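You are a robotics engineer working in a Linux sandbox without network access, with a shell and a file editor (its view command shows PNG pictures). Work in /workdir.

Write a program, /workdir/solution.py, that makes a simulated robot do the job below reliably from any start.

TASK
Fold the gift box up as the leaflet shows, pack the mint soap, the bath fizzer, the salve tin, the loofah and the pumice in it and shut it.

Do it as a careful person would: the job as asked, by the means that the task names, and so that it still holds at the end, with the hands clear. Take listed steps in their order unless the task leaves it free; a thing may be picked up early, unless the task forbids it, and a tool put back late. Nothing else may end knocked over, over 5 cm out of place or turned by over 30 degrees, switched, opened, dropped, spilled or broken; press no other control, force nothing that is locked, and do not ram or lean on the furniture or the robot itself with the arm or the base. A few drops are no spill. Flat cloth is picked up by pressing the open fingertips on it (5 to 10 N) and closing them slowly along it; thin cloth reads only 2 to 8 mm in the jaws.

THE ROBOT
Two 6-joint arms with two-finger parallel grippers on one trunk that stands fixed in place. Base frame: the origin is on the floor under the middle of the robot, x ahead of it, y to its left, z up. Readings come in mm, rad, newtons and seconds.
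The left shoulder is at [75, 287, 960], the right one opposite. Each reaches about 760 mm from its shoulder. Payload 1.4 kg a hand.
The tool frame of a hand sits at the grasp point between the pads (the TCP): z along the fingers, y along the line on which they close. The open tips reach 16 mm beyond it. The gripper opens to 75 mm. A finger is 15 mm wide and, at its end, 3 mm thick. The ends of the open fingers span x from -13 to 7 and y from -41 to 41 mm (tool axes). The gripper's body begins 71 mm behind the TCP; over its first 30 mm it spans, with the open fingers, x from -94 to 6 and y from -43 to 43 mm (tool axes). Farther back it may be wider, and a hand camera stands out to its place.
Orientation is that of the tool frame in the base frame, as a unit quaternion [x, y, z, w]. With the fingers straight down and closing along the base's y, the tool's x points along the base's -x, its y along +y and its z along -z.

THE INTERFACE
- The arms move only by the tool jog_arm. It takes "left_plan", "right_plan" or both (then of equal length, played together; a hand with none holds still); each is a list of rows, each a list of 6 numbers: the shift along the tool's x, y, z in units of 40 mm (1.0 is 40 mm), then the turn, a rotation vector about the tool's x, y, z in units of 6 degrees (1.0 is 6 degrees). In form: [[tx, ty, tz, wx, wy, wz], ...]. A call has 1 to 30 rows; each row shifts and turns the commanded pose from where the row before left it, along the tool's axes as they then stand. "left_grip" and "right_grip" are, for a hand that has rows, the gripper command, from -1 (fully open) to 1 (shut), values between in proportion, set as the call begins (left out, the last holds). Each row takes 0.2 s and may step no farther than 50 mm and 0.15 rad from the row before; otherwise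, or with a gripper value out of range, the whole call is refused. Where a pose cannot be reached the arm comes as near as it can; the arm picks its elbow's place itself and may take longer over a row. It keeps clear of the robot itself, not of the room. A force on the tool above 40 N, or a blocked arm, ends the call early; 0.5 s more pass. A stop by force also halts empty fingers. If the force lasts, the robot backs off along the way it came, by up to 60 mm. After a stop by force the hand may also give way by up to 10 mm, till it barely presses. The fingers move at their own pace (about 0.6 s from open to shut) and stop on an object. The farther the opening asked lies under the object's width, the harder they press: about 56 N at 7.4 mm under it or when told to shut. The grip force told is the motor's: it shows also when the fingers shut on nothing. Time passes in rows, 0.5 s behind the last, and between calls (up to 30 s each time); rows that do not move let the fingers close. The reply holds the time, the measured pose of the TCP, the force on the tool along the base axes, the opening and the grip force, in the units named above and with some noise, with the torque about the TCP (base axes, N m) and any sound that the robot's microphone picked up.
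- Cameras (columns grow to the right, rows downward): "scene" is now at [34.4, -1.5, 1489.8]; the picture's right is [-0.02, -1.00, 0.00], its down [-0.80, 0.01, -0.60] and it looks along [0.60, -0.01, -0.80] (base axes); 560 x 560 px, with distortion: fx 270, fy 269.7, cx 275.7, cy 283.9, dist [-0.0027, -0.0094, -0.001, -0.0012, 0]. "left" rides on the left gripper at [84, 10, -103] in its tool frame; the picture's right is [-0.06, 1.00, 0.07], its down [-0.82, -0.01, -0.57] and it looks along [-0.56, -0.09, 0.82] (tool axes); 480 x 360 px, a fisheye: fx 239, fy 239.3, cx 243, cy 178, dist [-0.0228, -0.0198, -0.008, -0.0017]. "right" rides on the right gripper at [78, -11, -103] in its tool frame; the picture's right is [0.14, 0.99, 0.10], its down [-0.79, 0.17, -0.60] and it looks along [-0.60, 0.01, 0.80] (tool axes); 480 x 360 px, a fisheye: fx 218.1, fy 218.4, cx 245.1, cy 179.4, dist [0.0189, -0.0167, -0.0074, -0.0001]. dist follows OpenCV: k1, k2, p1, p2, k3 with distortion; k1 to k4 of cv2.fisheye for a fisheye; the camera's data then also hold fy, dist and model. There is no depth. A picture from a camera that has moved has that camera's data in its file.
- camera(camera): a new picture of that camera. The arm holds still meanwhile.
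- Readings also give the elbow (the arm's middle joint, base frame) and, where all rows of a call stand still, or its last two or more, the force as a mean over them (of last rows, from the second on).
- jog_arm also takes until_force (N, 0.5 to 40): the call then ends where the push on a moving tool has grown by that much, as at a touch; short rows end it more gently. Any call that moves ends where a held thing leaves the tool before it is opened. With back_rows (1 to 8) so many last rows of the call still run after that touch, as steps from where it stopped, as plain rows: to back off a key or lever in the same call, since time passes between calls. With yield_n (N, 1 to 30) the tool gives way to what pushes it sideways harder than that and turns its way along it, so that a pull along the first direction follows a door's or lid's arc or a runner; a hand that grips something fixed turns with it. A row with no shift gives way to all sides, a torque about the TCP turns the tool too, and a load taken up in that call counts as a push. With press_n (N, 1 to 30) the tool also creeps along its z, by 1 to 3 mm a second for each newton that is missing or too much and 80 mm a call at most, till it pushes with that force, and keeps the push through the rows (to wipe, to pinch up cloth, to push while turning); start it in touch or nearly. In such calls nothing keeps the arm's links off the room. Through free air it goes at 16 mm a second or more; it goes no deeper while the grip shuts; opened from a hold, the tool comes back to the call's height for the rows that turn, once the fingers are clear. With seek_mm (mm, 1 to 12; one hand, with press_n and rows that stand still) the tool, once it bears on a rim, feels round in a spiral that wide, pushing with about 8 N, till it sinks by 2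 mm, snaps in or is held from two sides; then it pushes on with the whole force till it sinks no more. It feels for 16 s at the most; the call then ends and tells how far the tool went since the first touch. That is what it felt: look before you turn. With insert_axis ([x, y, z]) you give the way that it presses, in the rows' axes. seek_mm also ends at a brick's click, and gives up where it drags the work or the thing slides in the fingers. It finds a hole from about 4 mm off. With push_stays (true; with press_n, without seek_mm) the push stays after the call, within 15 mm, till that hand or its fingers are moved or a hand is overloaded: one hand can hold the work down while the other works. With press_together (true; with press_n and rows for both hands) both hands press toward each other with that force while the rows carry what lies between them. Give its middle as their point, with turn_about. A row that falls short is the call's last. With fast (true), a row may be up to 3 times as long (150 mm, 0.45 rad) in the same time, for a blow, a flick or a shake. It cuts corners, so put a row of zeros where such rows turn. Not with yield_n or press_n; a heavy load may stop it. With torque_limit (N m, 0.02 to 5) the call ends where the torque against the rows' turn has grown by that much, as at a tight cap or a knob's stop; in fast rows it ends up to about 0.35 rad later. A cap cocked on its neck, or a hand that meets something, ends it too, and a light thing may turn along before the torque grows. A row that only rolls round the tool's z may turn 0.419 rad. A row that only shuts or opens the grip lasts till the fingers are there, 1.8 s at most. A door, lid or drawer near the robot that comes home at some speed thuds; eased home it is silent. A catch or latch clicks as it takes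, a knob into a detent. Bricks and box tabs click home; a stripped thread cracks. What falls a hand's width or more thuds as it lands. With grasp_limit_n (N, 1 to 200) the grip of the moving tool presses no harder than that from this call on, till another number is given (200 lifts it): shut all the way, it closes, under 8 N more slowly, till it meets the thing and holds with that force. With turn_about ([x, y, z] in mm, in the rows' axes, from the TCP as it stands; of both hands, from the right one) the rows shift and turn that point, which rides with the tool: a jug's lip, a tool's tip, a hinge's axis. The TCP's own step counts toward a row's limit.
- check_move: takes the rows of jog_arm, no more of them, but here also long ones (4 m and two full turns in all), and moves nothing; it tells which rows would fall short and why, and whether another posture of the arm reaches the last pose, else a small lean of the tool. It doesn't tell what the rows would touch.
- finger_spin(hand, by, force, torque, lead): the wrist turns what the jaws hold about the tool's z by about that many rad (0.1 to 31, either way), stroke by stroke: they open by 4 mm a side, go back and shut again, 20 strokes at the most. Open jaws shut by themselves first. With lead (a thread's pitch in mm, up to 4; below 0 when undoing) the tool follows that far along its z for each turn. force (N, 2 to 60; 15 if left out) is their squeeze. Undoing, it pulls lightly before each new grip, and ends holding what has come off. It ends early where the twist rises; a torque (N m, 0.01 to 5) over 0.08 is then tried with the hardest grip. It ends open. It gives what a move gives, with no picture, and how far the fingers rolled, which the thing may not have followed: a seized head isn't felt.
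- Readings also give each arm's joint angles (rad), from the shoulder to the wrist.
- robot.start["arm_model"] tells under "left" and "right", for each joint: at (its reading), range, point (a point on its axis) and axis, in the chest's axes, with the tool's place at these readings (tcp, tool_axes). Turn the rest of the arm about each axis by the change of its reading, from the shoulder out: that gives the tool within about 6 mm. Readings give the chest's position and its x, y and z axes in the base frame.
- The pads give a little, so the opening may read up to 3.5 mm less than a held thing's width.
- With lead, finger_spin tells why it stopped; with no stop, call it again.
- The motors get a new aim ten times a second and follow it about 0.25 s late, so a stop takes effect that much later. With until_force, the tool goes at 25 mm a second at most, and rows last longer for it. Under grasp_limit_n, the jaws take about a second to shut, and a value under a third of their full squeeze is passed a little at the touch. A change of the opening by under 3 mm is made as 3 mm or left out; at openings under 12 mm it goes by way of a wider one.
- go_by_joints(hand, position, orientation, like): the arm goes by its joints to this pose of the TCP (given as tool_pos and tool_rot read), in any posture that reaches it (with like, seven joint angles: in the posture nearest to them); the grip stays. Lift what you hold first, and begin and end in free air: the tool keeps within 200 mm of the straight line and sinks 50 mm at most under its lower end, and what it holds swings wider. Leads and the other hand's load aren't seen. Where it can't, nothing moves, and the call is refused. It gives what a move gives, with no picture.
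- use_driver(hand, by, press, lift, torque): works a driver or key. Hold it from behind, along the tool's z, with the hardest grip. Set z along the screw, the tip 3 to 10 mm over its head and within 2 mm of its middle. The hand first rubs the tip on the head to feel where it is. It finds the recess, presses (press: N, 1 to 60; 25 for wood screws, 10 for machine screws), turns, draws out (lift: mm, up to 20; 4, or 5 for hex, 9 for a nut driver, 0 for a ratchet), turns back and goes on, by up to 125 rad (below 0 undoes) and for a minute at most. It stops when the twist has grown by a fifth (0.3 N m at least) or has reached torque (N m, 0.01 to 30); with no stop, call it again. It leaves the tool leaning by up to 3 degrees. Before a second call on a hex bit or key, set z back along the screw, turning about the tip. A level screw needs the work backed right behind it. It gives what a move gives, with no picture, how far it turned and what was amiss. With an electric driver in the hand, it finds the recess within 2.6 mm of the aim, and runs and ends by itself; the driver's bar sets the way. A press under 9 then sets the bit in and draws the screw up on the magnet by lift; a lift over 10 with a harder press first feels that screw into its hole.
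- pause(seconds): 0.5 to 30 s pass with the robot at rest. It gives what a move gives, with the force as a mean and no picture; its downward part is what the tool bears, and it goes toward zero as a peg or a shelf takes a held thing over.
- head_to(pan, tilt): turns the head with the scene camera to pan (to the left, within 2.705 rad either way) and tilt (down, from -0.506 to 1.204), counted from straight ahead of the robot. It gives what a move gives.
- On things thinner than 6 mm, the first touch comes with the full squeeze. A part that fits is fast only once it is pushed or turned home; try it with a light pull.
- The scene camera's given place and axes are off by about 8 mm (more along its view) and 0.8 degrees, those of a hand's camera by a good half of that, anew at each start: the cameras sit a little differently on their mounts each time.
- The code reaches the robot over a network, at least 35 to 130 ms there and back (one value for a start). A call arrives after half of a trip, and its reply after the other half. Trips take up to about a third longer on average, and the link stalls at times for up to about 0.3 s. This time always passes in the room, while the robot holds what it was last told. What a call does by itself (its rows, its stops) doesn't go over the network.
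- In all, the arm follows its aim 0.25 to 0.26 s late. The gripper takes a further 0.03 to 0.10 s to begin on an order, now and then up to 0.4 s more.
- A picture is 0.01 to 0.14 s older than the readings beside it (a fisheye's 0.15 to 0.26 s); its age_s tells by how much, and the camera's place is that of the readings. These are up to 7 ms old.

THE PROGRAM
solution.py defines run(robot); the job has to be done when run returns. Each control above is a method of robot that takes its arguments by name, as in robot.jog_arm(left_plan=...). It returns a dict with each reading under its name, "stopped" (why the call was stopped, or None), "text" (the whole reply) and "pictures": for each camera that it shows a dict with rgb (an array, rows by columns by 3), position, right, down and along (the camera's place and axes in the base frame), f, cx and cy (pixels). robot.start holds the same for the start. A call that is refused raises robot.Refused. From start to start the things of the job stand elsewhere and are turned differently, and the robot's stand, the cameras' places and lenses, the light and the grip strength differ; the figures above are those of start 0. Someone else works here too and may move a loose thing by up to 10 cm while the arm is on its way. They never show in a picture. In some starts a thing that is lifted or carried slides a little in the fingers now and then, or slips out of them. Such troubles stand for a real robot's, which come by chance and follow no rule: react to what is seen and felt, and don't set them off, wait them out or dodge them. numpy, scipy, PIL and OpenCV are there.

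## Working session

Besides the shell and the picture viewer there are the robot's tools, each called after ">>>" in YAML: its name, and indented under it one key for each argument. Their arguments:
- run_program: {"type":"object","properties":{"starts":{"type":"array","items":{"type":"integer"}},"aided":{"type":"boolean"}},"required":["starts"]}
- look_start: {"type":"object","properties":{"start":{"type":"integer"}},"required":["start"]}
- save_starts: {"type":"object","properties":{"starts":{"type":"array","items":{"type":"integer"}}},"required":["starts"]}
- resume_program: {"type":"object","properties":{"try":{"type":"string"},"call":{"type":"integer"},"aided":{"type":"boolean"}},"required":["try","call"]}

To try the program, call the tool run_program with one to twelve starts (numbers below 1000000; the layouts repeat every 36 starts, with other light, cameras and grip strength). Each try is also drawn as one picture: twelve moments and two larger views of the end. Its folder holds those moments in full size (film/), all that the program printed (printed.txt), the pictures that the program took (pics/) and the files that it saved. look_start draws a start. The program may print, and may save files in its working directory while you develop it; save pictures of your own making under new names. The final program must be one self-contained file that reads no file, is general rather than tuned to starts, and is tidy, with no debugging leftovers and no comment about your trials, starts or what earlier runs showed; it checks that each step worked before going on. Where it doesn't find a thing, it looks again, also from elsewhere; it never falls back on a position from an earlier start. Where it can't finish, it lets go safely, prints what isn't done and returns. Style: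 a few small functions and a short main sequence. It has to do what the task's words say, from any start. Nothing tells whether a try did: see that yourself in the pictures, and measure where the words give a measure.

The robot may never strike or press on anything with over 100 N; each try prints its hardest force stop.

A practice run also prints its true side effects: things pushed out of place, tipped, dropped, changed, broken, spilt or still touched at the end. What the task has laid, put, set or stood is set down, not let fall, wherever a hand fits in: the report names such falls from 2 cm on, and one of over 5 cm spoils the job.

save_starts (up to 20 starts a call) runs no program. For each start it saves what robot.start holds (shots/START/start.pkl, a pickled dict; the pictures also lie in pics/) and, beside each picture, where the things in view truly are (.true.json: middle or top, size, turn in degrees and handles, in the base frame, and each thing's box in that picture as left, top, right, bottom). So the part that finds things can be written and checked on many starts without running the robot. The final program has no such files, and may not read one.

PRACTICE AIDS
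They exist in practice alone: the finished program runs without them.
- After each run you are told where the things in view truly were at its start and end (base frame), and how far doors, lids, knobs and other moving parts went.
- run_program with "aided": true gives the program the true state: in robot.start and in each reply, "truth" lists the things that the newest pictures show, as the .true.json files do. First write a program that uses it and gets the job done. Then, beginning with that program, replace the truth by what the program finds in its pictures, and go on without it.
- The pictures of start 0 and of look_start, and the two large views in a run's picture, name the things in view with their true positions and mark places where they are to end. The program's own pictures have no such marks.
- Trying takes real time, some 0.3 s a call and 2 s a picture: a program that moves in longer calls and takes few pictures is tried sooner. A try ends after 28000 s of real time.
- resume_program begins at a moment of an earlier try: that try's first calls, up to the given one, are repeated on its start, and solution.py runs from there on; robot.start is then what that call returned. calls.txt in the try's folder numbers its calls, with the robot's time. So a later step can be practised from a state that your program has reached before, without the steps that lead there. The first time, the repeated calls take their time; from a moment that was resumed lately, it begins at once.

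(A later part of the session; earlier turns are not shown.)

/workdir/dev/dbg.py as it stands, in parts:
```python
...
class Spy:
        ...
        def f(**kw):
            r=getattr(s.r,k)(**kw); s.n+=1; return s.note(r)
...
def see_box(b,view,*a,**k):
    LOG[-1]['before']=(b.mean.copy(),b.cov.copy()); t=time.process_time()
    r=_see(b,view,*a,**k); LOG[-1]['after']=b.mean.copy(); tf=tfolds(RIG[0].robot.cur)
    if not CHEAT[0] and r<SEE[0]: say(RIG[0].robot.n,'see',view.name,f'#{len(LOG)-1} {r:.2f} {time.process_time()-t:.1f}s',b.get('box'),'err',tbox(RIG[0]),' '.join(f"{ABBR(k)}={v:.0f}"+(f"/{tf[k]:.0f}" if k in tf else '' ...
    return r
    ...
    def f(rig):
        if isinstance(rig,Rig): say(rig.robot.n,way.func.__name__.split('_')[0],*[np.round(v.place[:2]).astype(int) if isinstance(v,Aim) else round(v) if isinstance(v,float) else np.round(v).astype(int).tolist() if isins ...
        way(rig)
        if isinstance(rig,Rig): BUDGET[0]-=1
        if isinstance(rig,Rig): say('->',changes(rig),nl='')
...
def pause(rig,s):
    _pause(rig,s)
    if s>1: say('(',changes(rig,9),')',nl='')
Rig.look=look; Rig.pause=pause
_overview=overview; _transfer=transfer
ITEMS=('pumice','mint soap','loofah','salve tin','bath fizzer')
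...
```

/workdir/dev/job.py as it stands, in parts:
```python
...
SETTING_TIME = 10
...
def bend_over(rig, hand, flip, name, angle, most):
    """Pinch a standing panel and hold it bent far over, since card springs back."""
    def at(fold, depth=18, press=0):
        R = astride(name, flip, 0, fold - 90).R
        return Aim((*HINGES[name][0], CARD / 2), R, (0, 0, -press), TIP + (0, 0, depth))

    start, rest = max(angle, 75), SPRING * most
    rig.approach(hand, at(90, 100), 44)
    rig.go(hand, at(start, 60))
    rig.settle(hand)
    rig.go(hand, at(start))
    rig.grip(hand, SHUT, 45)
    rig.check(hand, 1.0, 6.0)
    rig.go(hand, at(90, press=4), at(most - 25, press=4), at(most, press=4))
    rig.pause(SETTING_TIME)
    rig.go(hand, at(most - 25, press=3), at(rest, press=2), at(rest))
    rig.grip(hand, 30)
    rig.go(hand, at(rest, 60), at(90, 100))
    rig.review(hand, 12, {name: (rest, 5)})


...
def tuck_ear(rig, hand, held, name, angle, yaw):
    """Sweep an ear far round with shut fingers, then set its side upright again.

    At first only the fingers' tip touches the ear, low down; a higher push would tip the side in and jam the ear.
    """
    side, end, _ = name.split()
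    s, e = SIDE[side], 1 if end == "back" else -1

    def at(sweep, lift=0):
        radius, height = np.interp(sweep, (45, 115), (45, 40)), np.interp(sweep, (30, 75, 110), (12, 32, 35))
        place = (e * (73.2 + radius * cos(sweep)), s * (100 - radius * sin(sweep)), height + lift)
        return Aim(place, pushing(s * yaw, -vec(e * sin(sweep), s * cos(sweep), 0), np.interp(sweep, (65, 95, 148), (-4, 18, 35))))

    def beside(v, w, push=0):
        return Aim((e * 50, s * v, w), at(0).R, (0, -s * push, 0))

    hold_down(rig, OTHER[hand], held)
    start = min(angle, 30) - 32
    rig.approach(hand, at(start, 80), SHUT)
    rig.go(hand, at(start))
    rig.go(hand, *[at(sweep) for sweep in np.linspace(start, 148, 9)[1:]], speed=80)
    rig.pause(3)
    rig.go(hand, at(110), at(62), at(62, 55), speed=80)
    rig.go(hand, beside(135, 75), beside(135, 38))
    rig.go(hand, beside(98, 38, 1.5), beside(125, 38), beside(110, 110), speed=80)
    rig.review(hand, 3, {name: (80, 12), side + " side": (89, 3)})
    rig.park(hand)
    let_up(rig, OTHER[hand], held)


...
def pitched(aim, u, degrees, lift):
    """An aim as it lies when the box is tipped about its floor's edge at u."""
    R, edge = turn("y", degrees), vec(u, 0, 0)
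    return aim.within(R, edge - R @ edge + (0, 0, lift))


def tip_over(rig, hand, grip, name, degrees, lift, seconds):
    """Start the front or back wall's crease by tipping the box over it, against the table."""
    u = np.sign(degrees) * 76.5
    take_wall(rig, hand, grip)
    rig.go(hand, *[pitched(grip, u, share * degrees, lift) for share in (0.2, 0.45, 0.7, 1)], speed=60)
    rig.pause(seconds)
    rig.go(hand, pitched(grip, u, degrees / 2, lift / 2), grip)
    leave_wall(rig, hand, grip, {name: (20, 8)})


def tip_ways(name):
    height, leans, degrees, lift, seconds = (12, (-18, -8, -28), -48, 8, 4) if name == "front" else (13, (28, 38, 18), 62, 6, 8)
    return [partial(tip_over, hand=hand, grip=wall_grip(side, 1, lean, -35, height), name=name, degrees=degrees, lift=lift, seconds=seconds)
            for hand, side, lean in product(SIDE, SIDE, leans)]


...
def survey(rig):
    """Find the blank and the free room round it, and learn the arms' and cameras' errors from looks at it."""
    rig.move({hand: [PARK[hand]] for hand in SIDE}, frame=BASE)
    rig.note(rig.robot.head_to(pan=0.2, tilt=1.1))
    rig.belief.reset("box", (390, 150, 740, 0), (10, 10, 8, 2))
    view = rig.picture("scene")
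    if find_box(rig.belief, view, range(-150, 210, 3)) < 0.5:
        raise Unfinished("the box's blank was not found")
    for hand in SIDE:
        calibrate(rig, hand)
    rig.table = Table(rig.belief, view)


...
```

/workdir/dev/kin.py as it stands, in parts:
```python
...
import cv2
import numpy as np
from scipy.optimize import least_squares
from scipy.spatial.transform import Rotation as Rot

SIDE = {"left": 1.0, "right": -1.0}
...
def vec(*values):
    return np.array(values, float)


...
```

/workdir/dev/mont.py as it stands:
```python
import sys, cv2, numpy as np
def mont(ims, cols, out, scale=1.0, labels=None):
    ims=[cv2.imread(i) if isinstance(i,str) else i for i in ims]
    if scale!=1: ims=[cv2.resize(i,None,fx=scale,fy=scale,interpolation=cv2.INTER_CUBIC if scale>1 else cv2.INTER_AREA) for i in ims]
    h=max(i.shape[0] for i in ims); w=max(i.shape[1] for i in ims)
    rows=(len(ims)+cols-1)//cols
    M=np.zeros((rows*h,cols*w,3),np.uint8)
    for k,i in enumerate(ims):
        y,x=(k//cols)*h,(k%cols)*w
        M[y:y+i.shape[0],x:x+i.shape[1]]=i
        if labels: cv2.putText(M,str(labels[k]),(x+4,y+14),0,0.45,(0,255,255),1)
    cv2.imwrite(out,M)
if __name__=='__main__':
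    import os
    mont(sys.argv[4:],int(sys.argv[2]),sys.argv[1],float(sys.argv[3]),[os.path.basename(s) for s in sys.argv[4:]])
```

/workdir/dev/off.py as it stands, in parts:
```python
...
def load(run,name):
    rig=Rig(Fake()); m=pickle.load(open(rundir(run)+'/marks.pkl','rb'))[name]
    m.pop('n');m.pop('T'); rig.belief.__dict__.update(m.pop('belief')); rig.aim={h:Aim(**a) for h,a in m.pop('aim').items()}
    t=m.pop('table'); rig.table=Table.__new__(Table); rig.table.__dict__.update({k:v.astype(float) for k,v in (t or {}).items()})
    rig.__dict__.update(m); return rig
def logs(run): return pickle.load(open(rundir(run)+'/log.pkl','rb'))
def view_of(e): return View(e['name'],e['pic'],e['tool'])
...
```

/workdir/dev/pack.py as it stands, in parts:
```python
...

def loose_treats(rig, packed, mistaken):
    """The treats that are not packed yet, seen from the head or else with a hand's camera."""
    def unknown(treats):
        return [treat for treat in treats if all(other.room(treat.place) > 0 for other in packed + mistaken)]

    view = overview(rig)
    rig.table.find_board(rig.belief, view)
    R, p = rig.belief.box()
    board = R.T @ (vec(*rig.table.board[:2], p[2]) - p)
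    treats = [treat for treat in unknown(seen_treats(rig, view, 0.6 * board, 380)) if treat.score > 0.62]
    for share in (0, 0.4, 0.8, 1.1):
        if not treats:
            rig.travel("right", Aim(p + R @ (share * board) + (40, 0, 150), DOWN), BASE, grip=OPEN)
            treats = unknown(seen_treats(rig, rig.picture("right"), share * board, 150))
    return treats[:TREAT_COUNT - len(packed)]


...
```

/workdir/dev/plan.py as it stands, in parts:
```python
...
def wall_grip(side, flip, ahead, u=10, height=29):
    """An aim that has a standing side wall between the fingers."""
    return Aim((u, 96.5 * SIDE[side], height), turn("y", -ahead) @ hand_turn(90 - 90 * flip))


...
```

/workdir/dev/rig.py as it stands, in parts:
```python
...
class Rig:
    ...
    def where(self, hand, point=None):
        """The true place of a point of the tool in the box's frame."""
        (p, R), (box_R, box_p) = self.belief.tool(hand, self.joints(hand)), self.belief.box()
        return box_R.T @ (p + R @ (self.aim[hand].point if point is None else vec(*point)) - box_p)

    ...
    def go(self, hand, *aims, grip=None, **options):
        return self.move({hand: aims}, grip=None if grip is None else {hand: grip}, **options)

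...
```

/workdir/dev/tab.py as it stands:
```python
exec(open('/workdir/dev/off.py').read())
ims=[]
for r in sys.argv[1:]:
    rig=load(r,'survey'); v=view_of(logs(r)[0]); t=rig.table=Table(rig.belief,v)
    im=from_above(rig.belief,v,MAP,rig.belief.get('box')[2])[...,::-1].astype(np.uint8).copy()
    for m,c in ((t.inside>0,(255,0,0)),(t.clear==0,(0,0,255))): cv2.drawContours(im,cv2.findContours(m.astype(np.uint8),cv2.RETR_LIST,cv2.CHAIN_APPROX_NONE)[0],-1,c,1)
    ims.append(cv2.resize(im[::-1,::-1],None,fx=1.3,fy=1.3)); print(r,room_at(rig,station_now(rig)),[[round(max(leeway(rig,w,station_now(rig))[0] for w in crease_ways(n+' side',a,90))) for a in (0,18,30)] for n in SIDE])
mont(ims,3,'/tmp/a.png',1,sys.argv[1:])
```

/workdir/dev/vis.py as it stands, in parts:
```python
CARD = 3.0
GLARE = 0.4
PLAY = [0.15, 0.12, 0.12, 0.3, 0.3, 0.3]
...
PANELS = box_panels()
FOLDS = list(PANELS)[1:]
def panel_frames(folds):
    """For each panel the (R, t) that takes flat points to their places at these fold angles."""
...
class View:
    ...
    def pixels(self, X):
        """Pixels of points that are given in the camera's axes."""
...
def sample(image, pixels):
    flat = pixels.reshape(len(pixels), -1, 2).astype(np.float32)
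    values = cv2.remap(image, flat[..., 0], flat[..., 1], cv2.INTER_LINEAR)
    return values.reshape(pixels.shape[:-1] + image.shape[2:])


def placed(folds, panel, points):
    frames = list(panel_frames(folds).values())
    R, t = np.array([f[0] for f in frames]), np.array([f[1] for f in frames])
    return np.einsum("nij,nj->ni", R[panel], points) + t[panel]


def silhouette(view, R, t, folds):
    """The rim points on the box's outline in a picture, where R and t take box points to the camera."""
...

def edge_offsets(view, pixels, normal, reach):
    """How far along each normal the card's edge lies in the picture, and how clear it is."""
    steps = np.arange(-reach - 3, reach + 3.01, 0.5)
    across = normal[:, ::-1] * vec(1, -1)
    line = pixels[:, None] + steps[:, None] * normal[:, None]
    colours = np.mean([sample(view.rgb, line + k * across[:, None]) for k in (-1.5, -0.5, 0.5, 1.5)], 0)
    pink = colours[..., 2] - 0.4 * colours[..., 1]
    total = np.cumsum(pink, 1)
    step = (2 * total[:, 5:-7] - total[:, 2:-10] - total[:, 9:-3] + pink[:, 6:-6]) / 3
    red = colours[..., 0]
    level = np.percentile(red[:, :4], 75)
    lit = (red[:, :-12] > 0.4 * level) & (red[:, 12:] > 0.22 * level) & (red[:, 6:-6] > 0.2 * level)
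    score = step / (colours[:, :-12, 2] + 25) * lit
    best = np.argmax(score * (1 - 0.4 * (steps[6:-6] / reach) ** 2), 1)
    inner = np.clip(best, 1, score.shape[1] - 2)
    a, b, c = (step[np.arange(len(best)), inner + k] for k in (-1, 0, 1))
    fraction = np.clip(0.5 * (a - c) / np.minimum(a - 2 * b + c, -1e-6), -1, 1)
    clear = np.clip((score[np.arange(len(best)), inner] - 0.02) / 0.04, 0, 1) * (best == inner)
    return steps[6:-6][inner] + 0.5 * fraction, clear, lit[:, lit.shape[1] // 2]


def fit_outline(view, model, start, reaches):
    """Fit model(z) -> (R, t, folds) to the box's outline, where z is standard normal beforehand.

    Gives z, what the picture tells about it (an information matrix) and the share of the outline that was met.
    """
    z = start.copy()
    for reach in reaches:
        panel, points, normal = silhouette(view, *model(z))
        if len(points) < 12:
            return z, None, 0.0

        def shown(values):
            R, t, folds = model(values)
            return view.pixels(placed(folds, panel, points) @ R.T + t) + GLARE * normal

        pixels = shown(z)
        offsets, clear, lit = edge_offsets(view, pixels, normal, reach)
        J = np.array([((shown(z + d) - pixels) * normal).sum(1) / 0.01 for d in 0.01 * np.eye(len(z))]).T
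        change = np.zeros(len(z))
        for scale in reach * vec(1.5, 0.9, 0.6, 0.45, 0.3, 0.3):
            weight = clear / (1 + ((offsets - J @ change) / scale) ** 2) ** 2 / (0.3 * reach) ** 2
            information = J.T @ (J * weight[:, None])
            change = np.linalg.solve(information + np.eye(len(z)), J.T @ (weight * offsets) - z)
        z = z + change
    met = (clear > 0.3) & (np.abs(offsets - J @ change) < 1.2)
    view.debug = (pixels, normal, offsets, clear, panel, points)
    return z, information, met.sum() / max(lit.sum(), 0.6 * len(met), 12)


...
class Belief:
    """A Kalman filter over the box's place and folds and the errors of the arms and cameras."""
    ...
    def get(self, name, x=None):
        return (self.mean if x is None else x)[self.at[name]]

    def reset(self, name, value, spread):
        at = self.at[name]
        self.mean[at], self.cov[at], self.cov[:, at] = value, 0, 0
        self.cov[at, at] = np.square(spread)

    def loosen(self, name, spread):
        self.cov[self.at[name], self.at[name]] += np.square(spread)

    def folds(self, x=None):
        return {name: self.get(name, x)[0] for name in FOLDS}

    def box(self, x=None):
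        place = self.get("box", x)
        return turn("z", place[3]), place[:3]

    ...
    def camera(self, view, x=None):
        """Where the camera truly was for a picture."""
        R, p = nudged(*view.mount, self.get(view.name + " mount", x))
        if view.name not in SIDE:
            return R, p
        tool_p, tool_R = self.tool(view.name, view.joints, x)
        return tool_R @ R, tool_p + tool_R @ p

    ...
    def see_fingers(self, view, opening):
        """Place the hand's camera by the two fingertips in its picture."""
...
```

```bash
cd /workdir; python3 - <<'E'
s=open('dev/job.py').read()
s=s.replace("np.linspace(start, 148, 9)[1:]]","np.linspace(start, 158 + 10 * e, 9)[1:]]")
s=s.replace('''    height, leans, degrees, lift, seconds = (12, (-18, -8, -28), -48, 8, 4) if name == "front" else (13, (28, 38, 18), 62, 6, 8)
    return [partial(tip_over, hand=hand, grip=wall_grip(side, 1, lean, -35, height), name=name, degrees=degrees, lift=lift, seconds=seconds)
''','''    leans, degrees = ((-16, -8, 0), -48) if name == "front" else ((26, 34, 16), 62)
    return [partial(tip_over, hand=hand, grip=wall_grip(side, 1, lean, -25, CARD + 1), name=name, degrees=degrees)
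''')
s=s.replace('''def tip_over(rig, hand, grip, name, degrees, lift, seconds):''','''def tip_over(rig, hand, grip, name, degrees):''').replace("share * degrees, lift)","share * degrees, 7)").replace("rig.pause(seconds)\n    rig.go(hand, pitched(grip, u, degrees / 2, lift / 2), grip)","rig.pause(SETTING_TIME)\n    rig.go(hand, pitched(grip, u, degrees / 2, 4), grip)")
open('dev/job.py','w').write(s)
E
cat > dev/ev.py <<'E'
exec(open('/workdir/dev/off.py').read())
SHORT={'front wall':'front','wall top':'top','inner wall':'inner','back wall':'back','lid flap':'flap','left lid wing':'left wing','right lid wing':'right wing'}
ABBR=lambda k:''.join(w[0] for w in k.split()) if ' ' in k else k
def tfolds(T): return {SHORT.get(k[9:],k[9:]):t['now'] for k,t in T.items() if 'now' in t}
def belief_of(e):
    B=Belief(); B.mean,B.cov=e['before'][0].copy(),e['before'][1].copy(); return B
def perr(B,e):
    b=e['truth'].get('gift box')
    if not b: return np.full(3,np.nan)
    R,p=B.box(); d=R.T@(vec(*b['centre'])-p); return vec(d[0],d[1],(b['yaw']+90-B.get('box')[3]+180)%360-180)-(e['off'] or (0,0,0))
def kind(e):
    w=[x for x in e['where'] if x not in('look','picture','f','perform','main','crease')]; return ('pre ' if 'approach' in w else '')+[x for x in w if x not in('review','approach')][-1]
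def overlay(B,v,dots=True):
    im=v.rgb[...,::-1].astype(np.uint8).copy(); (cR,cp),(bR,bp)=B.camera(v),B.box()
    if dots and hasattr(v,'debug'):
        px,n,o,c=v.debug[:4]
        for p,cc,oo in zip(px,c,o): cv2.circle(im,tuple(np.round(p).astype(int).tolist()),1,(0,200,0) if cc>.3 and abs(oo)<1.5 else (255,0,0),-1)
    else:
        for (_,_,_,o),(R,t) in zip(PANELS.values(),panel_frames(B.folds()).values()):
            ring=np.array([np.linspace(vec(*a,1.5),vec(*b,1.5),8) for a,b in zip(o,o[1:]+o[:1])]).reshape(-1,3)
            cv2.polylines(im,[np.round(v.pixels(((ring@R.T+t)@bR.T+bp-cp)@cR)).astype(np.int32)],True,(255,0,0),1)
    return im
def one(e):
    B=belief_of(e); v=view_of(e); loose=[k for k in FOLDS if B.cov[B.at[k][0],B.at[k][0]]>10]
    if e['name'] in SIDE and e['w'][e['name']]>70: B.see_fingers(v,e['w'][e['name']])
    s=B.see_box(v); tf=tfolds(e['T']); return s,perr(B,e),{k:(B.folds()[k],tf.get(k,0),np.sqrt(B.cov[B.at[k][0],B.at[k][0]])) for k in loose},B,v
def run_one(r):
    return [(r,i,e['name'],kind(e),*one(e)[:3]) for i,e in enumerate(logs(r)) if 'review' in e['where']]
if __name__=='__main__':
    if ':' in sys.argv[1]:
        ims=[]
        for a in sys.argv[1:]:
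            r,i=a.split(':'); e=logs(r)[int(i)]; s,pe,f,B,v=one(e); print(a,kind(e),round(s,2),pe,{ABBR(k):np.round(x) for k,x in f.items()}); im=overlay(B,v)
            ims.append(cv2.resize(im[130:370,110:430],(480,360)) if im.shape[0]==560 else im)
        mont(ims,3 if len(ims)!=4 else 2,'/tmp/a.png',1,sys.argv[1:]); sys.exit()
    from multiprocessing import Pool
    with Pool(2) as p: R=sum(p.map(run_one,sys.argv[1:],1),[])
    pickle.dump(R,open('/tmp/ev.pkl','wb'))
    for k in sorted({r[3] for r in R}):
        X=[r for r in R if r[3]==k]; s=np.array([r[4] for r in X]); pe=np.array([np.hypot(*r[5][:2]) for r in X]); fe=[(abs(a-b),r[0],r[1],ABBR(n),a,b) for r in X for n,(a,b,_) in r[6].items()]
        w=X[int(np.nanargmax(pe))] if np.isfinite(pe).any() else X[0]; lo=X[s.argmin()]
        print(f'{k:16s} n{len(X):3d} share {np.median(s):.2f} min {s.min():.2f} {lo[0]}:{lo[1]} <.5:{(s<.5).sum()} pos {np.nanmedian(pe):.1f} max {np.nanmax(pe):.1f} {w[0]}:{w[1]}',('fold %.1f max %.0f %s:%d %s %.0f/%.0f'%(np.median([f[0] for f in fe]),*max(fe)) if fe else ''))
E
time OMP_NUM_THREADS=1 python3 dev/ev.py 85_17 88_14 86_0 86_32 88_7 85_0 2>&1 | grep -v Warn
```

```text
bend_over        n 21 share 0.81 min 0.63 88_14:24 <.5:0 pos 4.3 max 9.7 85_0:77 fold 2.8 max 11 85_17:75 flap 61/72
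leave_wall       n 36 share 0.83 min 0.50 85_0:79 <.5:1 pos 4.3 max 60.1 88_14:81 fold 1.4 max 21 85_0:79 back 20/-1
lift_edge        n 44 share 0.86 min 0.62 88_14:20 <.5:0 pos 3.1 max 6.6 85_17:67 fold 2.5 max 8 85_17:20 rs 35/27
pre bend_over    n 21 share 0.83 min 0.58 88_14:23 <.5:0 pos 4.0 max 13.1 88_14:76 
pre hold_down    n 22 share 0.80 min 0.61 85_17:27 <.5:0 pos 4.4 max 8.9 86_0:38 
pre lift_edge    n 46 share 0.87 min 0.61 88_14:17 <.5:0 pos 2.9 max 5.9 85_17:66 
pre look_into    n  2 share 0.55 min 0.53 85_0:82 <.5:0 pos 5.4 max 7.4 85_17:80 
pre push_ear     n  8 share 0.88 min 0.64 85_17:34 <.5:0 pos 3.8 max 8.6 85_17:36 
pre roll_front   n  4 share 0.91 min 0.59 86_32:48 <.5:0 pos 5.3 max 11.5 86_32:48 
pre scoop_up     n 21 share 0.82 min 0.63 88_14:21 <.5:0 pos 3.2 max 8.3 85_17:72 
pre shut_lid     n  3 share 0.45 min 0.43 85_0:95 <.5:2 pos 0.0 max 10.6 85_17:91 
pre take_wall    n 36 share 0.82 min 0.59 85_0:78 <.5:0 pos 3.4 max 24.7 85_0:78 
pre tuck_ear     n 14 share 0.89 min 0.67 86_32:34 <.5:0 pos 4.0 max 11.1 88_7:26 
push_ear         n  8 share 0.92 min 0.86 85_17:29 <.5:0 pos 3.1 max 5.0 85_17:31 fold 3.6 max 79 85_0:41 rfe 80/1
roll_front       n  4 share 0.76 min 0.54 86_32:49 <.5:0 pos 3.3 max 7.0 86_32:49 
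scoop_up         n 21 share 0.84 min 0.63 88_14:22 <.5:0 pos 4.1 max 9.6 85_0:75 fold 3.6 max 14 85_17:73 flap 52/66
shut_lid         n  3 share 0.54 min 0.52 85_17:92 <.5:0 pos 42.1 max 123.0 85_0:96 fold 48.2 max 95 85_0:96 lid 97/2
tuck_ear         n 14 share 0.90 min 0.56 86_0:40 <.5:0 pos 4.1 max 10.4 86_0:40 fold 4.4 max 65 86_0:40 rfe 80/15
tuck_ears        n  4 share 0.82 min 0.66 85_17:38 <.5:0 pos 2.3 max 6.9 85_0:42 
real	1m31.640s
user	2m30.530s
sys	0m0.743s
```

```bash
cd /workdir && python3 dev/ev.py 88_14:24 88_14:81 85_17:75 86_0:40 85_17:91 85_17:92
```

```text
88_14:24 bend_over 0.63 [ 1.8  4.  -0.3] {'rs': array([94., 88.,  0.])}
88_14:81 leave_wall 0.78 [-59.9   5.6  -0.4] {'rs': array([88., 91.,  0.])}
85_17:75 bend_over 0.81 [6.2 6.6 0.3] {'flap': array([61., 72.,  1.])}
86_0:40 tuck_ear 0.56 [  1.5 -10.3   0.7] {'rfe': array([80., 15., 12.])}
85_17:91 pre shut_lid 0.53 [ 3.2 10.1  0.3] {}
85_17:92 shut_lid 0.52 [-37.3  19.6  -1.1] {'lid': array([45., 93.,  2.])}
```

View /tmp/a.png

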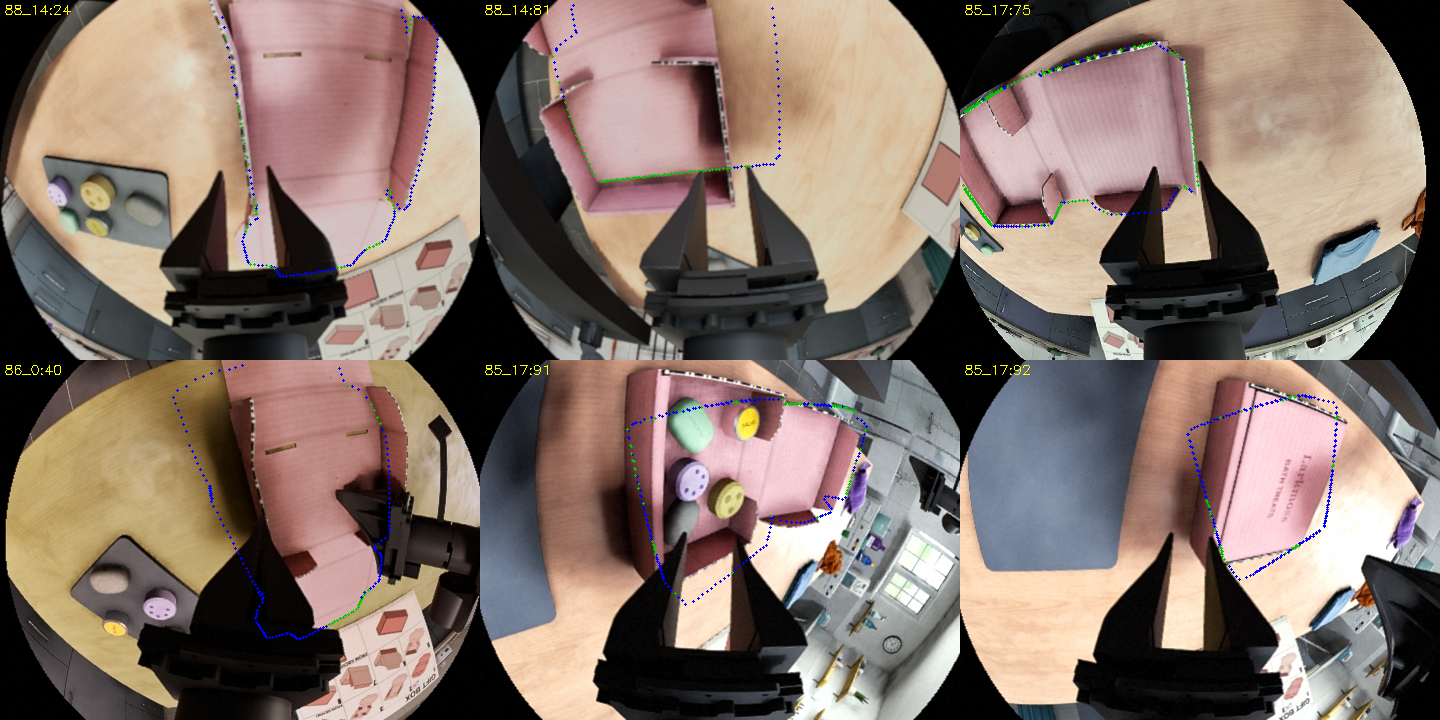

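```bash
cd /workdir && cp dev/vis.py dev/old/vis_090.py && cat > dev/replay.py <<'E'
import os
exec(open('/workdir/dev/ev.py').read().split("if __name__")[0])
exec(os.environ.get('X',''))
def replay(r,upto=None):
    L=logs(r); B=belief_of(L[0]); out=[]; prev=None
    for i,e in enumerate(L):
        v=view_of(e); b0=belief_of(e)
        if 'pack' in e['where'][-2:] or e['where'][-1]=='loose_treats': continue
        if i and 'calibrate' not in e['where']:
            if 'carry' in e['where'] and 'leave_wall' in e['where']: B.mean[B.at['box'][[0,1,3]]]=b0.get('box')[[0,1,3]]
            sh=2 if 'approach' in e['where'] else 8 if 'overview' in e['where'] else 3 if 'tuck_ear' in e['where'] else 10
            B.loosen('box',vec(1,1,0,.3)*sh)
            for k in FOLDS:
                sd=np.sqrt(b0.cov[b0.at[k][0],b0.at[k][0]])
                if sd>0: B.reset(k,b0.get(k),sd)
                elif abs(b0.get(k)-B.get(k))>8 or ('ear' in k and abs(b0.get(k)-B.get(k))>3): B.reset(k,b0.get(k),1.5)
        if e['name'] in SIDE:
            B.reset(e['name']+' play',0,PLAY)
            if e['w'][e['name']]>70: B.see_fingers(v,e['w'][e['name']])
        s=B.see_box(v); tf=tfolds(e['T']); b=e['truth'].get('gift box')
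        d=np.r_[B.get('box')[:3]-b['centre'],(B.get('box')[3]-b['yaw']+90)%360-180] if b else np.full(4,np.nan)
        out.append((r,i,e['name'],kind(e),s,d,{k:(B.folds()[k],tf.get(k,0)) for k in FOLDS if b0.cov[b0.at[k][0],b0.at[k][0]]>10 and 'ear' not in k}))
        if i==upto: return out[-1],B,v
        if b and np.hypot(*d[:2])>25: B.mean[B.at['box'][[0,1,3]]]-=d[[0,1,3]]; B.loosen('box',(6,6,0,2))
    med=np.nanmedian([o[5] for o in out[7:]],0); return [(*o[:5],o[5]-med,o[6]) for o in out],med,B.mean
if __name__=='__main__':
    from multiprocessing import Pool
    if ':' in sys.argv[1]:
        def f(a):
            r,i=a.split(':'); o,B,v=replay(r,int(i)); print(a,o[3],round(o[4],2),o[5],{ABBR(k):np.round(x) for k,x in o[6].items()}); im=overlay(B,v,0)
            return cv2.resize(im[130:370,110:430],(480,360)) if im.shape[0]==560 else im
        with Pool(2) as p: ims=p.map(f,sys.argv[1:],1)
        mont(ims,3 if len(ims)!=4 else 2,'/tmp/a.png',1,sys.argv[1:]); sys.exit()
    with Pool(2) as p: P=p.map(replay,sys.argv[1:],1)
    R=sum([p[0] for p in P],[]); pickle.dump(P,open('/tmp/ev.pkl','wb')); print(*[p[1] for p in P])
    grp=lambda r:'pre '+r[2] if r[3][:4]=='pre ' else 'ear' if 'ear' in r[3] else r[3]
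    for k in sorted({grp(r) for r in R}):
        X=[r for r in R if grp(r)==k]; s=np.array([r[4] for r in X]); pe=np.array([np.hypot(*r[5][:2]) for r in X]); fe=[(abs(a-b),r[0],r[1],ABBR(n),a,b) for r in X for n,(a,b) in r[6].items()]
        w=X[int(np.nanargmax(pe))] if np.isfinite(pe).any() else X[0]; lo=X[s.argmin()]
        print(f'{k:10s} n{len(X)} sh {np.median(s):.2f} min {s.min():.2f} {lo[0]}:{lo[1]} pos {np.nanmedian(pe):.1f} {np.nanpercentile(pe,90):.1f} {np.nanmax(pe):.0f} {w[0]}:{w[1]}',('fold %.1f max %.0f %s:%d %s %.0f/%.0f'%(np.median([f[0] for f in fe]),*max(fe)) if fe else ''))
E
export OMP_NUM_THREADS=1; python3 dev/replay.py 85_17 88_14 86_0 86_32 88_7 2>&1 | grep -v Warn
python3 - <<'E'
s=open('/workdir/dev/vis.py').read()
a=s.index('def edge_offsets'); b=s.index('def fit_outline')
s=s[:a]+'''def edge_offsets(view, pixels, normal, reach):
    """How far along each normal the card's edge lies in the picture, how clear it is, and whether no finger hides it.

    In light and in shade the card is bluer than the wood; the whole change of colour then places the edge exactly.
    """
    window = 2 * int(3 + reach / 4)
    steps = np.arange(-2 * reach - window, 2 * reach + window + 1) / 2
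    across = normal[:, ::-1] * vec(1, -1)
    line = pixels[:, None] + steps[:, None] * normal[:, None]
    colours = np.mean([sample(view.rgb, line + k * across[:, None]) for k in range(-3, 4)], 0)
    hue, lit = np.log((colours[..., 2] + 12) / (colours[..., 1] + 12)), colours[..., 0] > 0.3 * np.percentile(colours[..., 0], 80)
    card, wood = np.percentile(hue[:, :window], 65), np.percentile(hue[:, -window:], 40)
    cardlike = np.where(lit, np.clip((hue - wood) / max(card - wood, 0.04), 0.15, 0.85), 0.5)
    before, after = (sliding_window_view(cardlike, window, 1)[:, part].mean(-1) for part in (slice(-window - 1), slice(window + 1, None)))
    score = np.minimum(before - 0.5, 0.5 - after) + (before - after) / 2
    best = np.argmax(score * (1 - 0.3 * (steps[window:-window] / reach) ** 2), 1)
    rows, at = np.arange(len(best)), best + window
    near = colours[rows[:, None], at[:, None] + np.arange(-5, 6)]
    change = (np.diff(near, axis=1) ** 2).sum(-1) ** 2 + 1e-6
    fine = change @ np.arange(-2.25, 2.3, 0.5) / change.sum(1)
    return steps[at] + fine, np.clip(3 * score[rows, best] - 0.5, 0, 1), lit[:, len(steps) // 2 + vec(-6, 0, 6).astype(int)].all(1)


'''+s[b:]
s=s.replace("GLARE = 0.4","GLARE = 0.3").replace("    view.debug = (pixels, normal, offsets, clear, panel, points)\n","").replace("np.abs(offsets - J @ change) < 1.2)","np.abs(offsets - J @ change) < 1.6)").replace("met.sum() / max(lit.sum(),","met.sum() / max((lit | met).sum(),")
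open('/workdir/dev/vis.py','w').write(s)
s=open('/workdir/dev/kin.py').read()
s=s.replace("import numpy as np\n","import numpy as np\nfrom numpy.lib.stride_tricks import sliding_window_view\n")
open('/workdir/dev/kin.py','w').write(s)
E
echo NEW; python3 dev/replay.py 85_17 88_14 86_0 86_32 88_7 2>&1 | grep -v Warn
```

```text
[ 5.8  2.9  0.4 -0.8] [ 1.7  8.4 -2.1 -0.2] [-4.  -0.4 -6.5  0.3] [ 2.4  2.2 -3.5  0.2] [-4.7  3.8 -5.1 -0.5]
bend_over  n16 sh 0.76 min 0.65 88_14:24 pos 3.2 5.9 8 85_17:24 fold 2.6 max 9 85_17:75 flap 63/72
calibrate  n30 sh 0.94 min 0.55 88_7:5 pos 1.8 4.3 8 85_17:1 
ear        n20 sh 0.91 min 0.53 86_0:40 pos 3.1 6.5 8 88_7:32 fold 2.1 max 4 85_17:31 ls 82/86
leave_wall n26 sh 0.82 min 0.67 85_17:77 pos 2.5 7.5 30 85_17:77 fold 1.9 max 18 85_17:77 back 2/20
lift_edge  n35 sh 0.84 min 0.61 86_32:16 pos 2.0 3.4 4 85_17:69 fold 3.2 max 7 85_17:20 rs 35/27
overview   n13 sh 0.83 min 0.62 88_14:82 pos 10.8 12.5 13 85_17:87 
pre left   n114 sh 0.85 min 0.59 88_14:17 pos 1.9 4.1 6 85_17:33 
pre right  n23 sh 0.71 min 0.46 85_17:80 pos 3.5 8.0 16 85_17:91 
roll_front n3 sh 0.86 min 0.53 86_32:49 pos 2.8 6.8 8 86_32:49 
scoop_up   n16 sh 0.82 min 0.61 88_14:22 pos 2.4 4.4 5 88_7:12 fold 3.5 max 12 85_17:73 flap 54/66
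shut_lid   n2 sh 0.63 min 0.58 85_17:92 pos 28.3 29.7 30 85_17:92 fold 7.5 max 12 88_14:93 lid 88/76
survey     n5 sh 0.99 min 0.96 88_7:0 pos 8.6 15.7 16 86_0:0 
NEW
[ 3.   1.5 -1.  -0.8] [-0.8  8.8 -1.7 -0.2] [-5.6 -0.6 -5.3  0.2] [ 2.4  2.5 -2.5  0.2] [-6.7  3.4 -3.8 -0.5]
bend_over  n16 sh 0.87 min 0.71 88_14:77 pos 2.6 4.9 7 85_17:24 fold 2.0 max 7 85_17:24 rs 94/88
calibrate  n30 sh 0.94 min 0.56 88_7:5 pos 1.7 4.2 9 85_17:1 
ear        n20 sh 0.87 min 0.52 86_0:40 pos 2.4 4.5 7 88_14:29 fold 2.7 max 5 85_17:31 ls 81/86
leave_wall n26 sh 0.83 min 0.43 88_14:79 pos 2.2 8.0 32 85_17:77 fold 2.0 max 15 88_14:79 back 20/5
lift_edge  n35 sh 0.91 min 0.66 85_17:69 pos 2.1 3.0 4 88_14:49 fold 1.7 max 7 88_14:20 rs 36/29
overview   n13 sh 0.86 min 0.56 88_14:94 pos 7.9 8.5 10 88_14:94 
pre left   n114 sh 0.89 min 0.46 88_14:78 pos 1.9 3.5 6 86_0:15 
pre right  n23 sh 0.72 min 0.45 88_14:92 pos 3.2 5.3 10 88_14:30 
roll_front n3 sh 0.91 min 0.34 86_32:49 pos 2.5 5.2 6 86_32:49 
scoop_up   n16 sh 0.88 min 0.74 88_14:75 pos 1.9 4.1 5 85_17:14 fold 2.1 max 5 88_14:12 ls 69/64
shut_lid   n2 sh 0.73 min 0.60 88_14:93 pos 18.6 31.6 35 88_14:93 fold 7.8 max 13 88_14:93 lid 90/76
survey     n5 sh 0.96 min 0.92 86_32:0 pos 8.8 16.4 17 86_0:0 
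```

```bash
cd /workdir; OMP_NUM_THREADS=1 python3 dev/replay.py 85_17:77 88_14:79 88_14:92 85_17:92 85_17:24 88_7:5
```

```text
88_14:79 leave_wall 0.43 [ 1.8  1.6 -2.8 -0.3] {'back': array([20.,  5.]), 'rs': array([88., 91.])}
85_17:92 shut_lid 0.87 [ 1.2 -0.1 -2.1  0.1] {'lid': array([96., 93.])}
85_17:24 bend_over 0.87 [ 1.6 -5.1 -1.3 -0.4] {'rs': array([94., 88.])}
```

View /tmp/a.png

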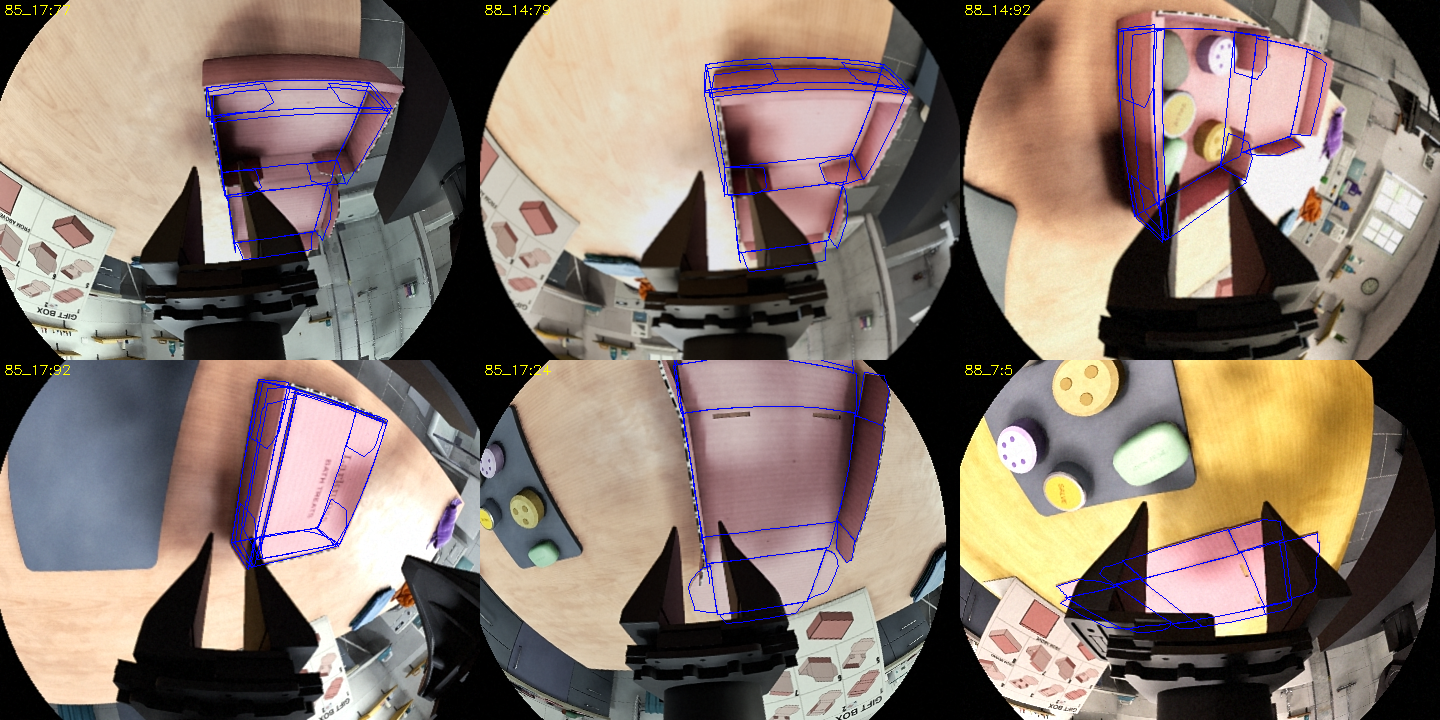

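```bash
cd /workdir && cat > /tmp/h.py <<'E'
exec(open('/workdir/dev/replay.py').read().split("if __name__=='__main__'")[0])
ims=[]
for r in ('85_17','88_14','85_0'):
    L=logs(r); ix=[i for i,e in enumerate(L) if e['name']=='scene']; B0=Belief(); B0.__dict__.update(copy.deepcopy(load(r,'survey').belief.__dict__))
    for i in (ix[0],ix[1],ix[-1]):
        e=L[i]; B=copy.deepcopy(B0); v=view_of(e)
        if i:
            B.mean[B.at['box']]=belief_of(e).get('box'); B.loosen('box',(10,10,0,3))
            for k,a in tfolds(e['T']).items(): B.reset(k,a,2)
        s=B.see_box(v); b=e['truth'].get('gift box') or e['T']['gift box']; print(r,i,round(s,2),B.get('box')[:3]-b['centre'],B.get('box')[3],(B.get('box')[3]-b['yaw']+90)%360-180,b['size'])
        (cR,cp),(bR,bp)=B.camera(v),B.box(); c=v.pixels((bp+bR@vec(60,0,0)-cp)@cR).astype(int)-75
        im=cv2.resize(v.rgb[c[1]:c[1]+150,c[0]:c[0]+150,::-1].astype(np.uint8),None,fx=3,fy=3,interpolation=cv2.INTER_CUBIC)
        pn,pt,n=silhouette(v,cR.T@bR,cR.T@(bp-cp),B.folds())
        for p in v.pixels((placed(B.folds(),pn,pt)@bR.T+bp-cp)@cR): cv2.circle(im,tuple(np.round((p-c)*3+1).astype(int).tolist()),1,(255,0,0),-1)
        if i==ix[1]: ims.append(im)
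mont(ims,3,'/tmp/a.png',1,['']*3)
E
python3 /tmp/h.py
```

```text
85_17 0 0.94 [ 4.8  2.4 -1.5] -17.437865443516547 -0.4378654435165572 [193.0, 153.0, 3.0]
85_17 81 0.91 [ 0.3  2.5 -1.6] 90.61882128453345 -0.3811787154665467 [193.0, 153.0, 3.0]
85_17 93 0.96 [ 1.8  0.1 -1.4] 89.66608484938475 -0.3339151506152689 [193.0, 153.0, 3.0]
88_14 0 0.97 [-0.1  8.1 -1.6] -11.961835538992664 0.03816446100734083 [193.0, 153.0, 3.0]
88_14 82 0.61 [ 5.7  6.7 -1.3] 89.94142156296135 -0.058578437038647735 [193.0, 153.0, 3.0]
88_14 94 0.06 [ -55.  -436.    -1.3] 91.10557695491713 3.105576954917126 [193.0, 153.0, 3.0]
85_0 0 0.98 [-4.8 -0.7 -4.8] 31.07988629893998 0.07988629893998223 [193.0, 153.0, 3.0]
85_0 10 0.98 [-5.  -0.3 -4.8] 31.529823735042733 0.5298237350427257 [193.0, 153.0, 3.0]
85_0 97 0.7 [-5.4 -5.1 -5.1] 80.71592999148189 -0.28407000851811404 [193.0, 153.0, 3.0]
```

View /tmp/a.png

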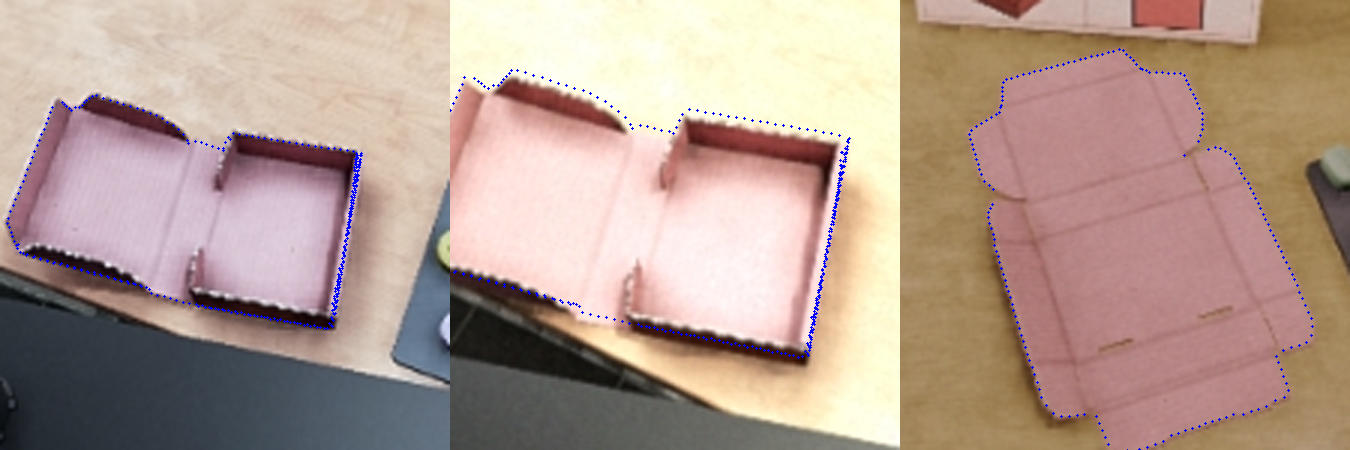

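```bash
cd /workdir && python3 - <<'E'
import cv2,numpy as np
im=cv2.imread('/tmp/a.png')[...,::-1]
for x,ys in ((260,range(285,335,6)),(750,range(315,372,6)),(760,range(105,165,9))): print([im[y,x-6:x+6].mean(0).round().astype(int).tolist() for y in ys])
E
cat > /tmp/h2.py <<'E'
exec(open('/workdir/dev/off.py').read())
for r,i,pts in (('85_17',92,[(x,150) for x in range(215,250,5)]+[(190,250),(240,250),(262,250)]),('86_0',40,[(x,100) for x in (150,200,220,228,235,242,270,300)]),('88_14',92,[(x,180) for x in (100,140,152,160,166,175)]+[(200,260),(225,260),(275,260)])):
    im=logs(r)[i]['pic']['rgb']; print(r,[im[y-2:y+3,x].mean(0).round().astype(int).tolist() for x,y in pts])
E
python3 /tmp/h2.py
```

```text
[[212, 190, 206], [210, 185, 202], [211, 191, 206], [122, 109, 113], [37, 13, 10], [27, 10, 92], [102, 80, 73], [127, 100, 93], [151, 122, 112]]
[[254, 235, 236], [254, 234, 231], [255, 230, 228], [253, 224, 221], [173, 153, 146], [39, 17, 73], [56, 19, 5], [130, 92, 70], [172, 130, 100], [202, 160, 124]]
[[254, 255, 228], [254, 254, 220], [255, 248, 211], [178, 124, 114], [148, 65, 62], [113, 44, 40], [192, 135, 127]]
85_17 [[106, 75, 69], [79, 49, 41], [71, 41, 33], [68, 40, 33], [51, 25, 22], [71, 37, 37], [93, 49, 50], [7, 5, 6], [255, 233, 204], [15, 8, 2]]
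86_0 [[189, 165, 119], [128, 99, 55], [35, 22, 3], [28, 17, 2], [22, 11, 1], [32, 13, 6], [162, 104, 95], [192, 139, 133]]
88_14 [[183, 134, 107], [150, 108, 87], [37, 15, 11], [21, 7, 6], [27, 5, 5], [68, 28, 23], [13, 8, 4], [246, 244, 211], [61, 33, 25]]
```

```bash
cd /workdir && cp dev/vis.py dev/old/vis_bg.py && python3 - <<'E'
s=open('/workdir/dev/vis.py').read()
a=s.index('    hue, lit = np.log'); b=s.index('    before, after = (sl')
s=s[:a]+'''    hue, lit = hue_of(colours)
    card, wood = max(np.percentile(hue[:, :window], 40), -0.05), np.percentile(hue[:, -window:], 60)
    cardlike = np.where(lit, np.clip(1 - (hue - card) / np.clip(wood - card, 0.08, 0.36), 0.15, 0.85), 0.5)
'''+s[b:]
s=s.replace('def edge_offsets','''def hue_of(colours):
    """The hue from red (0) to yellow (1), and where there is light or colour enough to tell it."""
    red, green, blue = np.moveaxis(colours, -1, 0)
    chroma = abs(red - np.minimum(green, blue))
    return (green - blue) / (chroma + 5), (chroma > 14) | (red > 190)


def edge_offsets''').replace("the card is bluer than the wood","the card is less yellow than the wood")
open('/workdir/dev/vis.py','w').write(s)
E
export OMP_NUM_THREADS=1; python3 /tmp/h.py | cut -c1-40; python3 dev/replay.py 85_17 88_14 86_0 86_32 88_7 2>&1 | grep -v Warn
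```

```text
85_17 0 0.97 [ 4.8  2.4 -1.5] -17.440450
85_17 81 0.92 [ 0.9  0.5 -1.2] 90.407529
85_17 93 0.9 [ 1.2 -0.3 -1.4] 89.3839418
88_14 0 0.95 [ 0.   8.2 -1.6] -11.961177
88_14 82 0.82 [-2.8  7.4 -1.4] 90.161132
88_14 94 0.08 [ -55.  -436.    -1.3] 91.
85_0 0 0.98 [-4.7 -0.7 -4.8] 31.07455283
85_0 10 0.98 [-4.9 -0.4 -4.9] 31.5233352
85_0 97 0.8 [-5.  -4.7 -4.8] 81.70411502
[ 2.9  2.  -1.5 -0.8] [-0.5  8.3 -2.7  0.1] [-5.2 -1.3 -5.6  0.4] [ 2.4  3.3 -1.9  0. ] [-6.2  3.8 -4.1 -0.4]
bend_over  n16 sh 0.88 min 0.73 86_0:16 pos 2.5 3.8 5 86_0:24 fold 2.7 max 6 86_0:24 rs 94/88
calibrate  n30 sh 0.86 min 0.56 88_7:5 pos 1.3 3.5 9 85_17:1 
ear        n20 sh 0.86 min 0.68 86_0:40 pos 1.9 3.8 4 88_7:32 fold 2.0 max 4 85_17:31 ls 82/86
leave_wall n26 sh 0.86 min 0.51 88_14:47 pos 2.8 5.1 8 88_14:14 fold 2.0 max 7 88_14:14 ls 71/64
lift_edge  n35 sh 0.93 min 0.57 85_17:69 pos 1.8 2.8 3 85_17:49 fold 2.1 max 7 88_14:20 rs 36/29
overview   n13 sh 0.90 min 0.56 88_14:94 pos 5.5 6.5 7 88_14:88 
pre left   n114 sh 0.90 min 0.50 85_17:78 pos 2.0 3.4 6 88_14:13 
pre right  n23 sh 0.84 min 0.58 86_32:48 pos 2.4 3.8 5 86_32:28 
roll_front n3 sh 0.74 min 0.61 86_32:49 pos 2.1 7.1 8 86_32:49 
scoop_up   n16 sh 0.93 min 0.84 88_14:55 pos 2.1 3.2 4 88_14:12 fold 3.5 max 5 88_14:12 ls 69/64
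shut_lid   n2 sh 0.73 min 0.55 88_14:93 pos 1.7 1.9 2 88_14:93 fold 7.3 max 13 88_14:93 lid 89/76
survey     n5 sh 0.97 min 0.94 88_14:0 pos 9.2 16.0 17 86_0:0 
```

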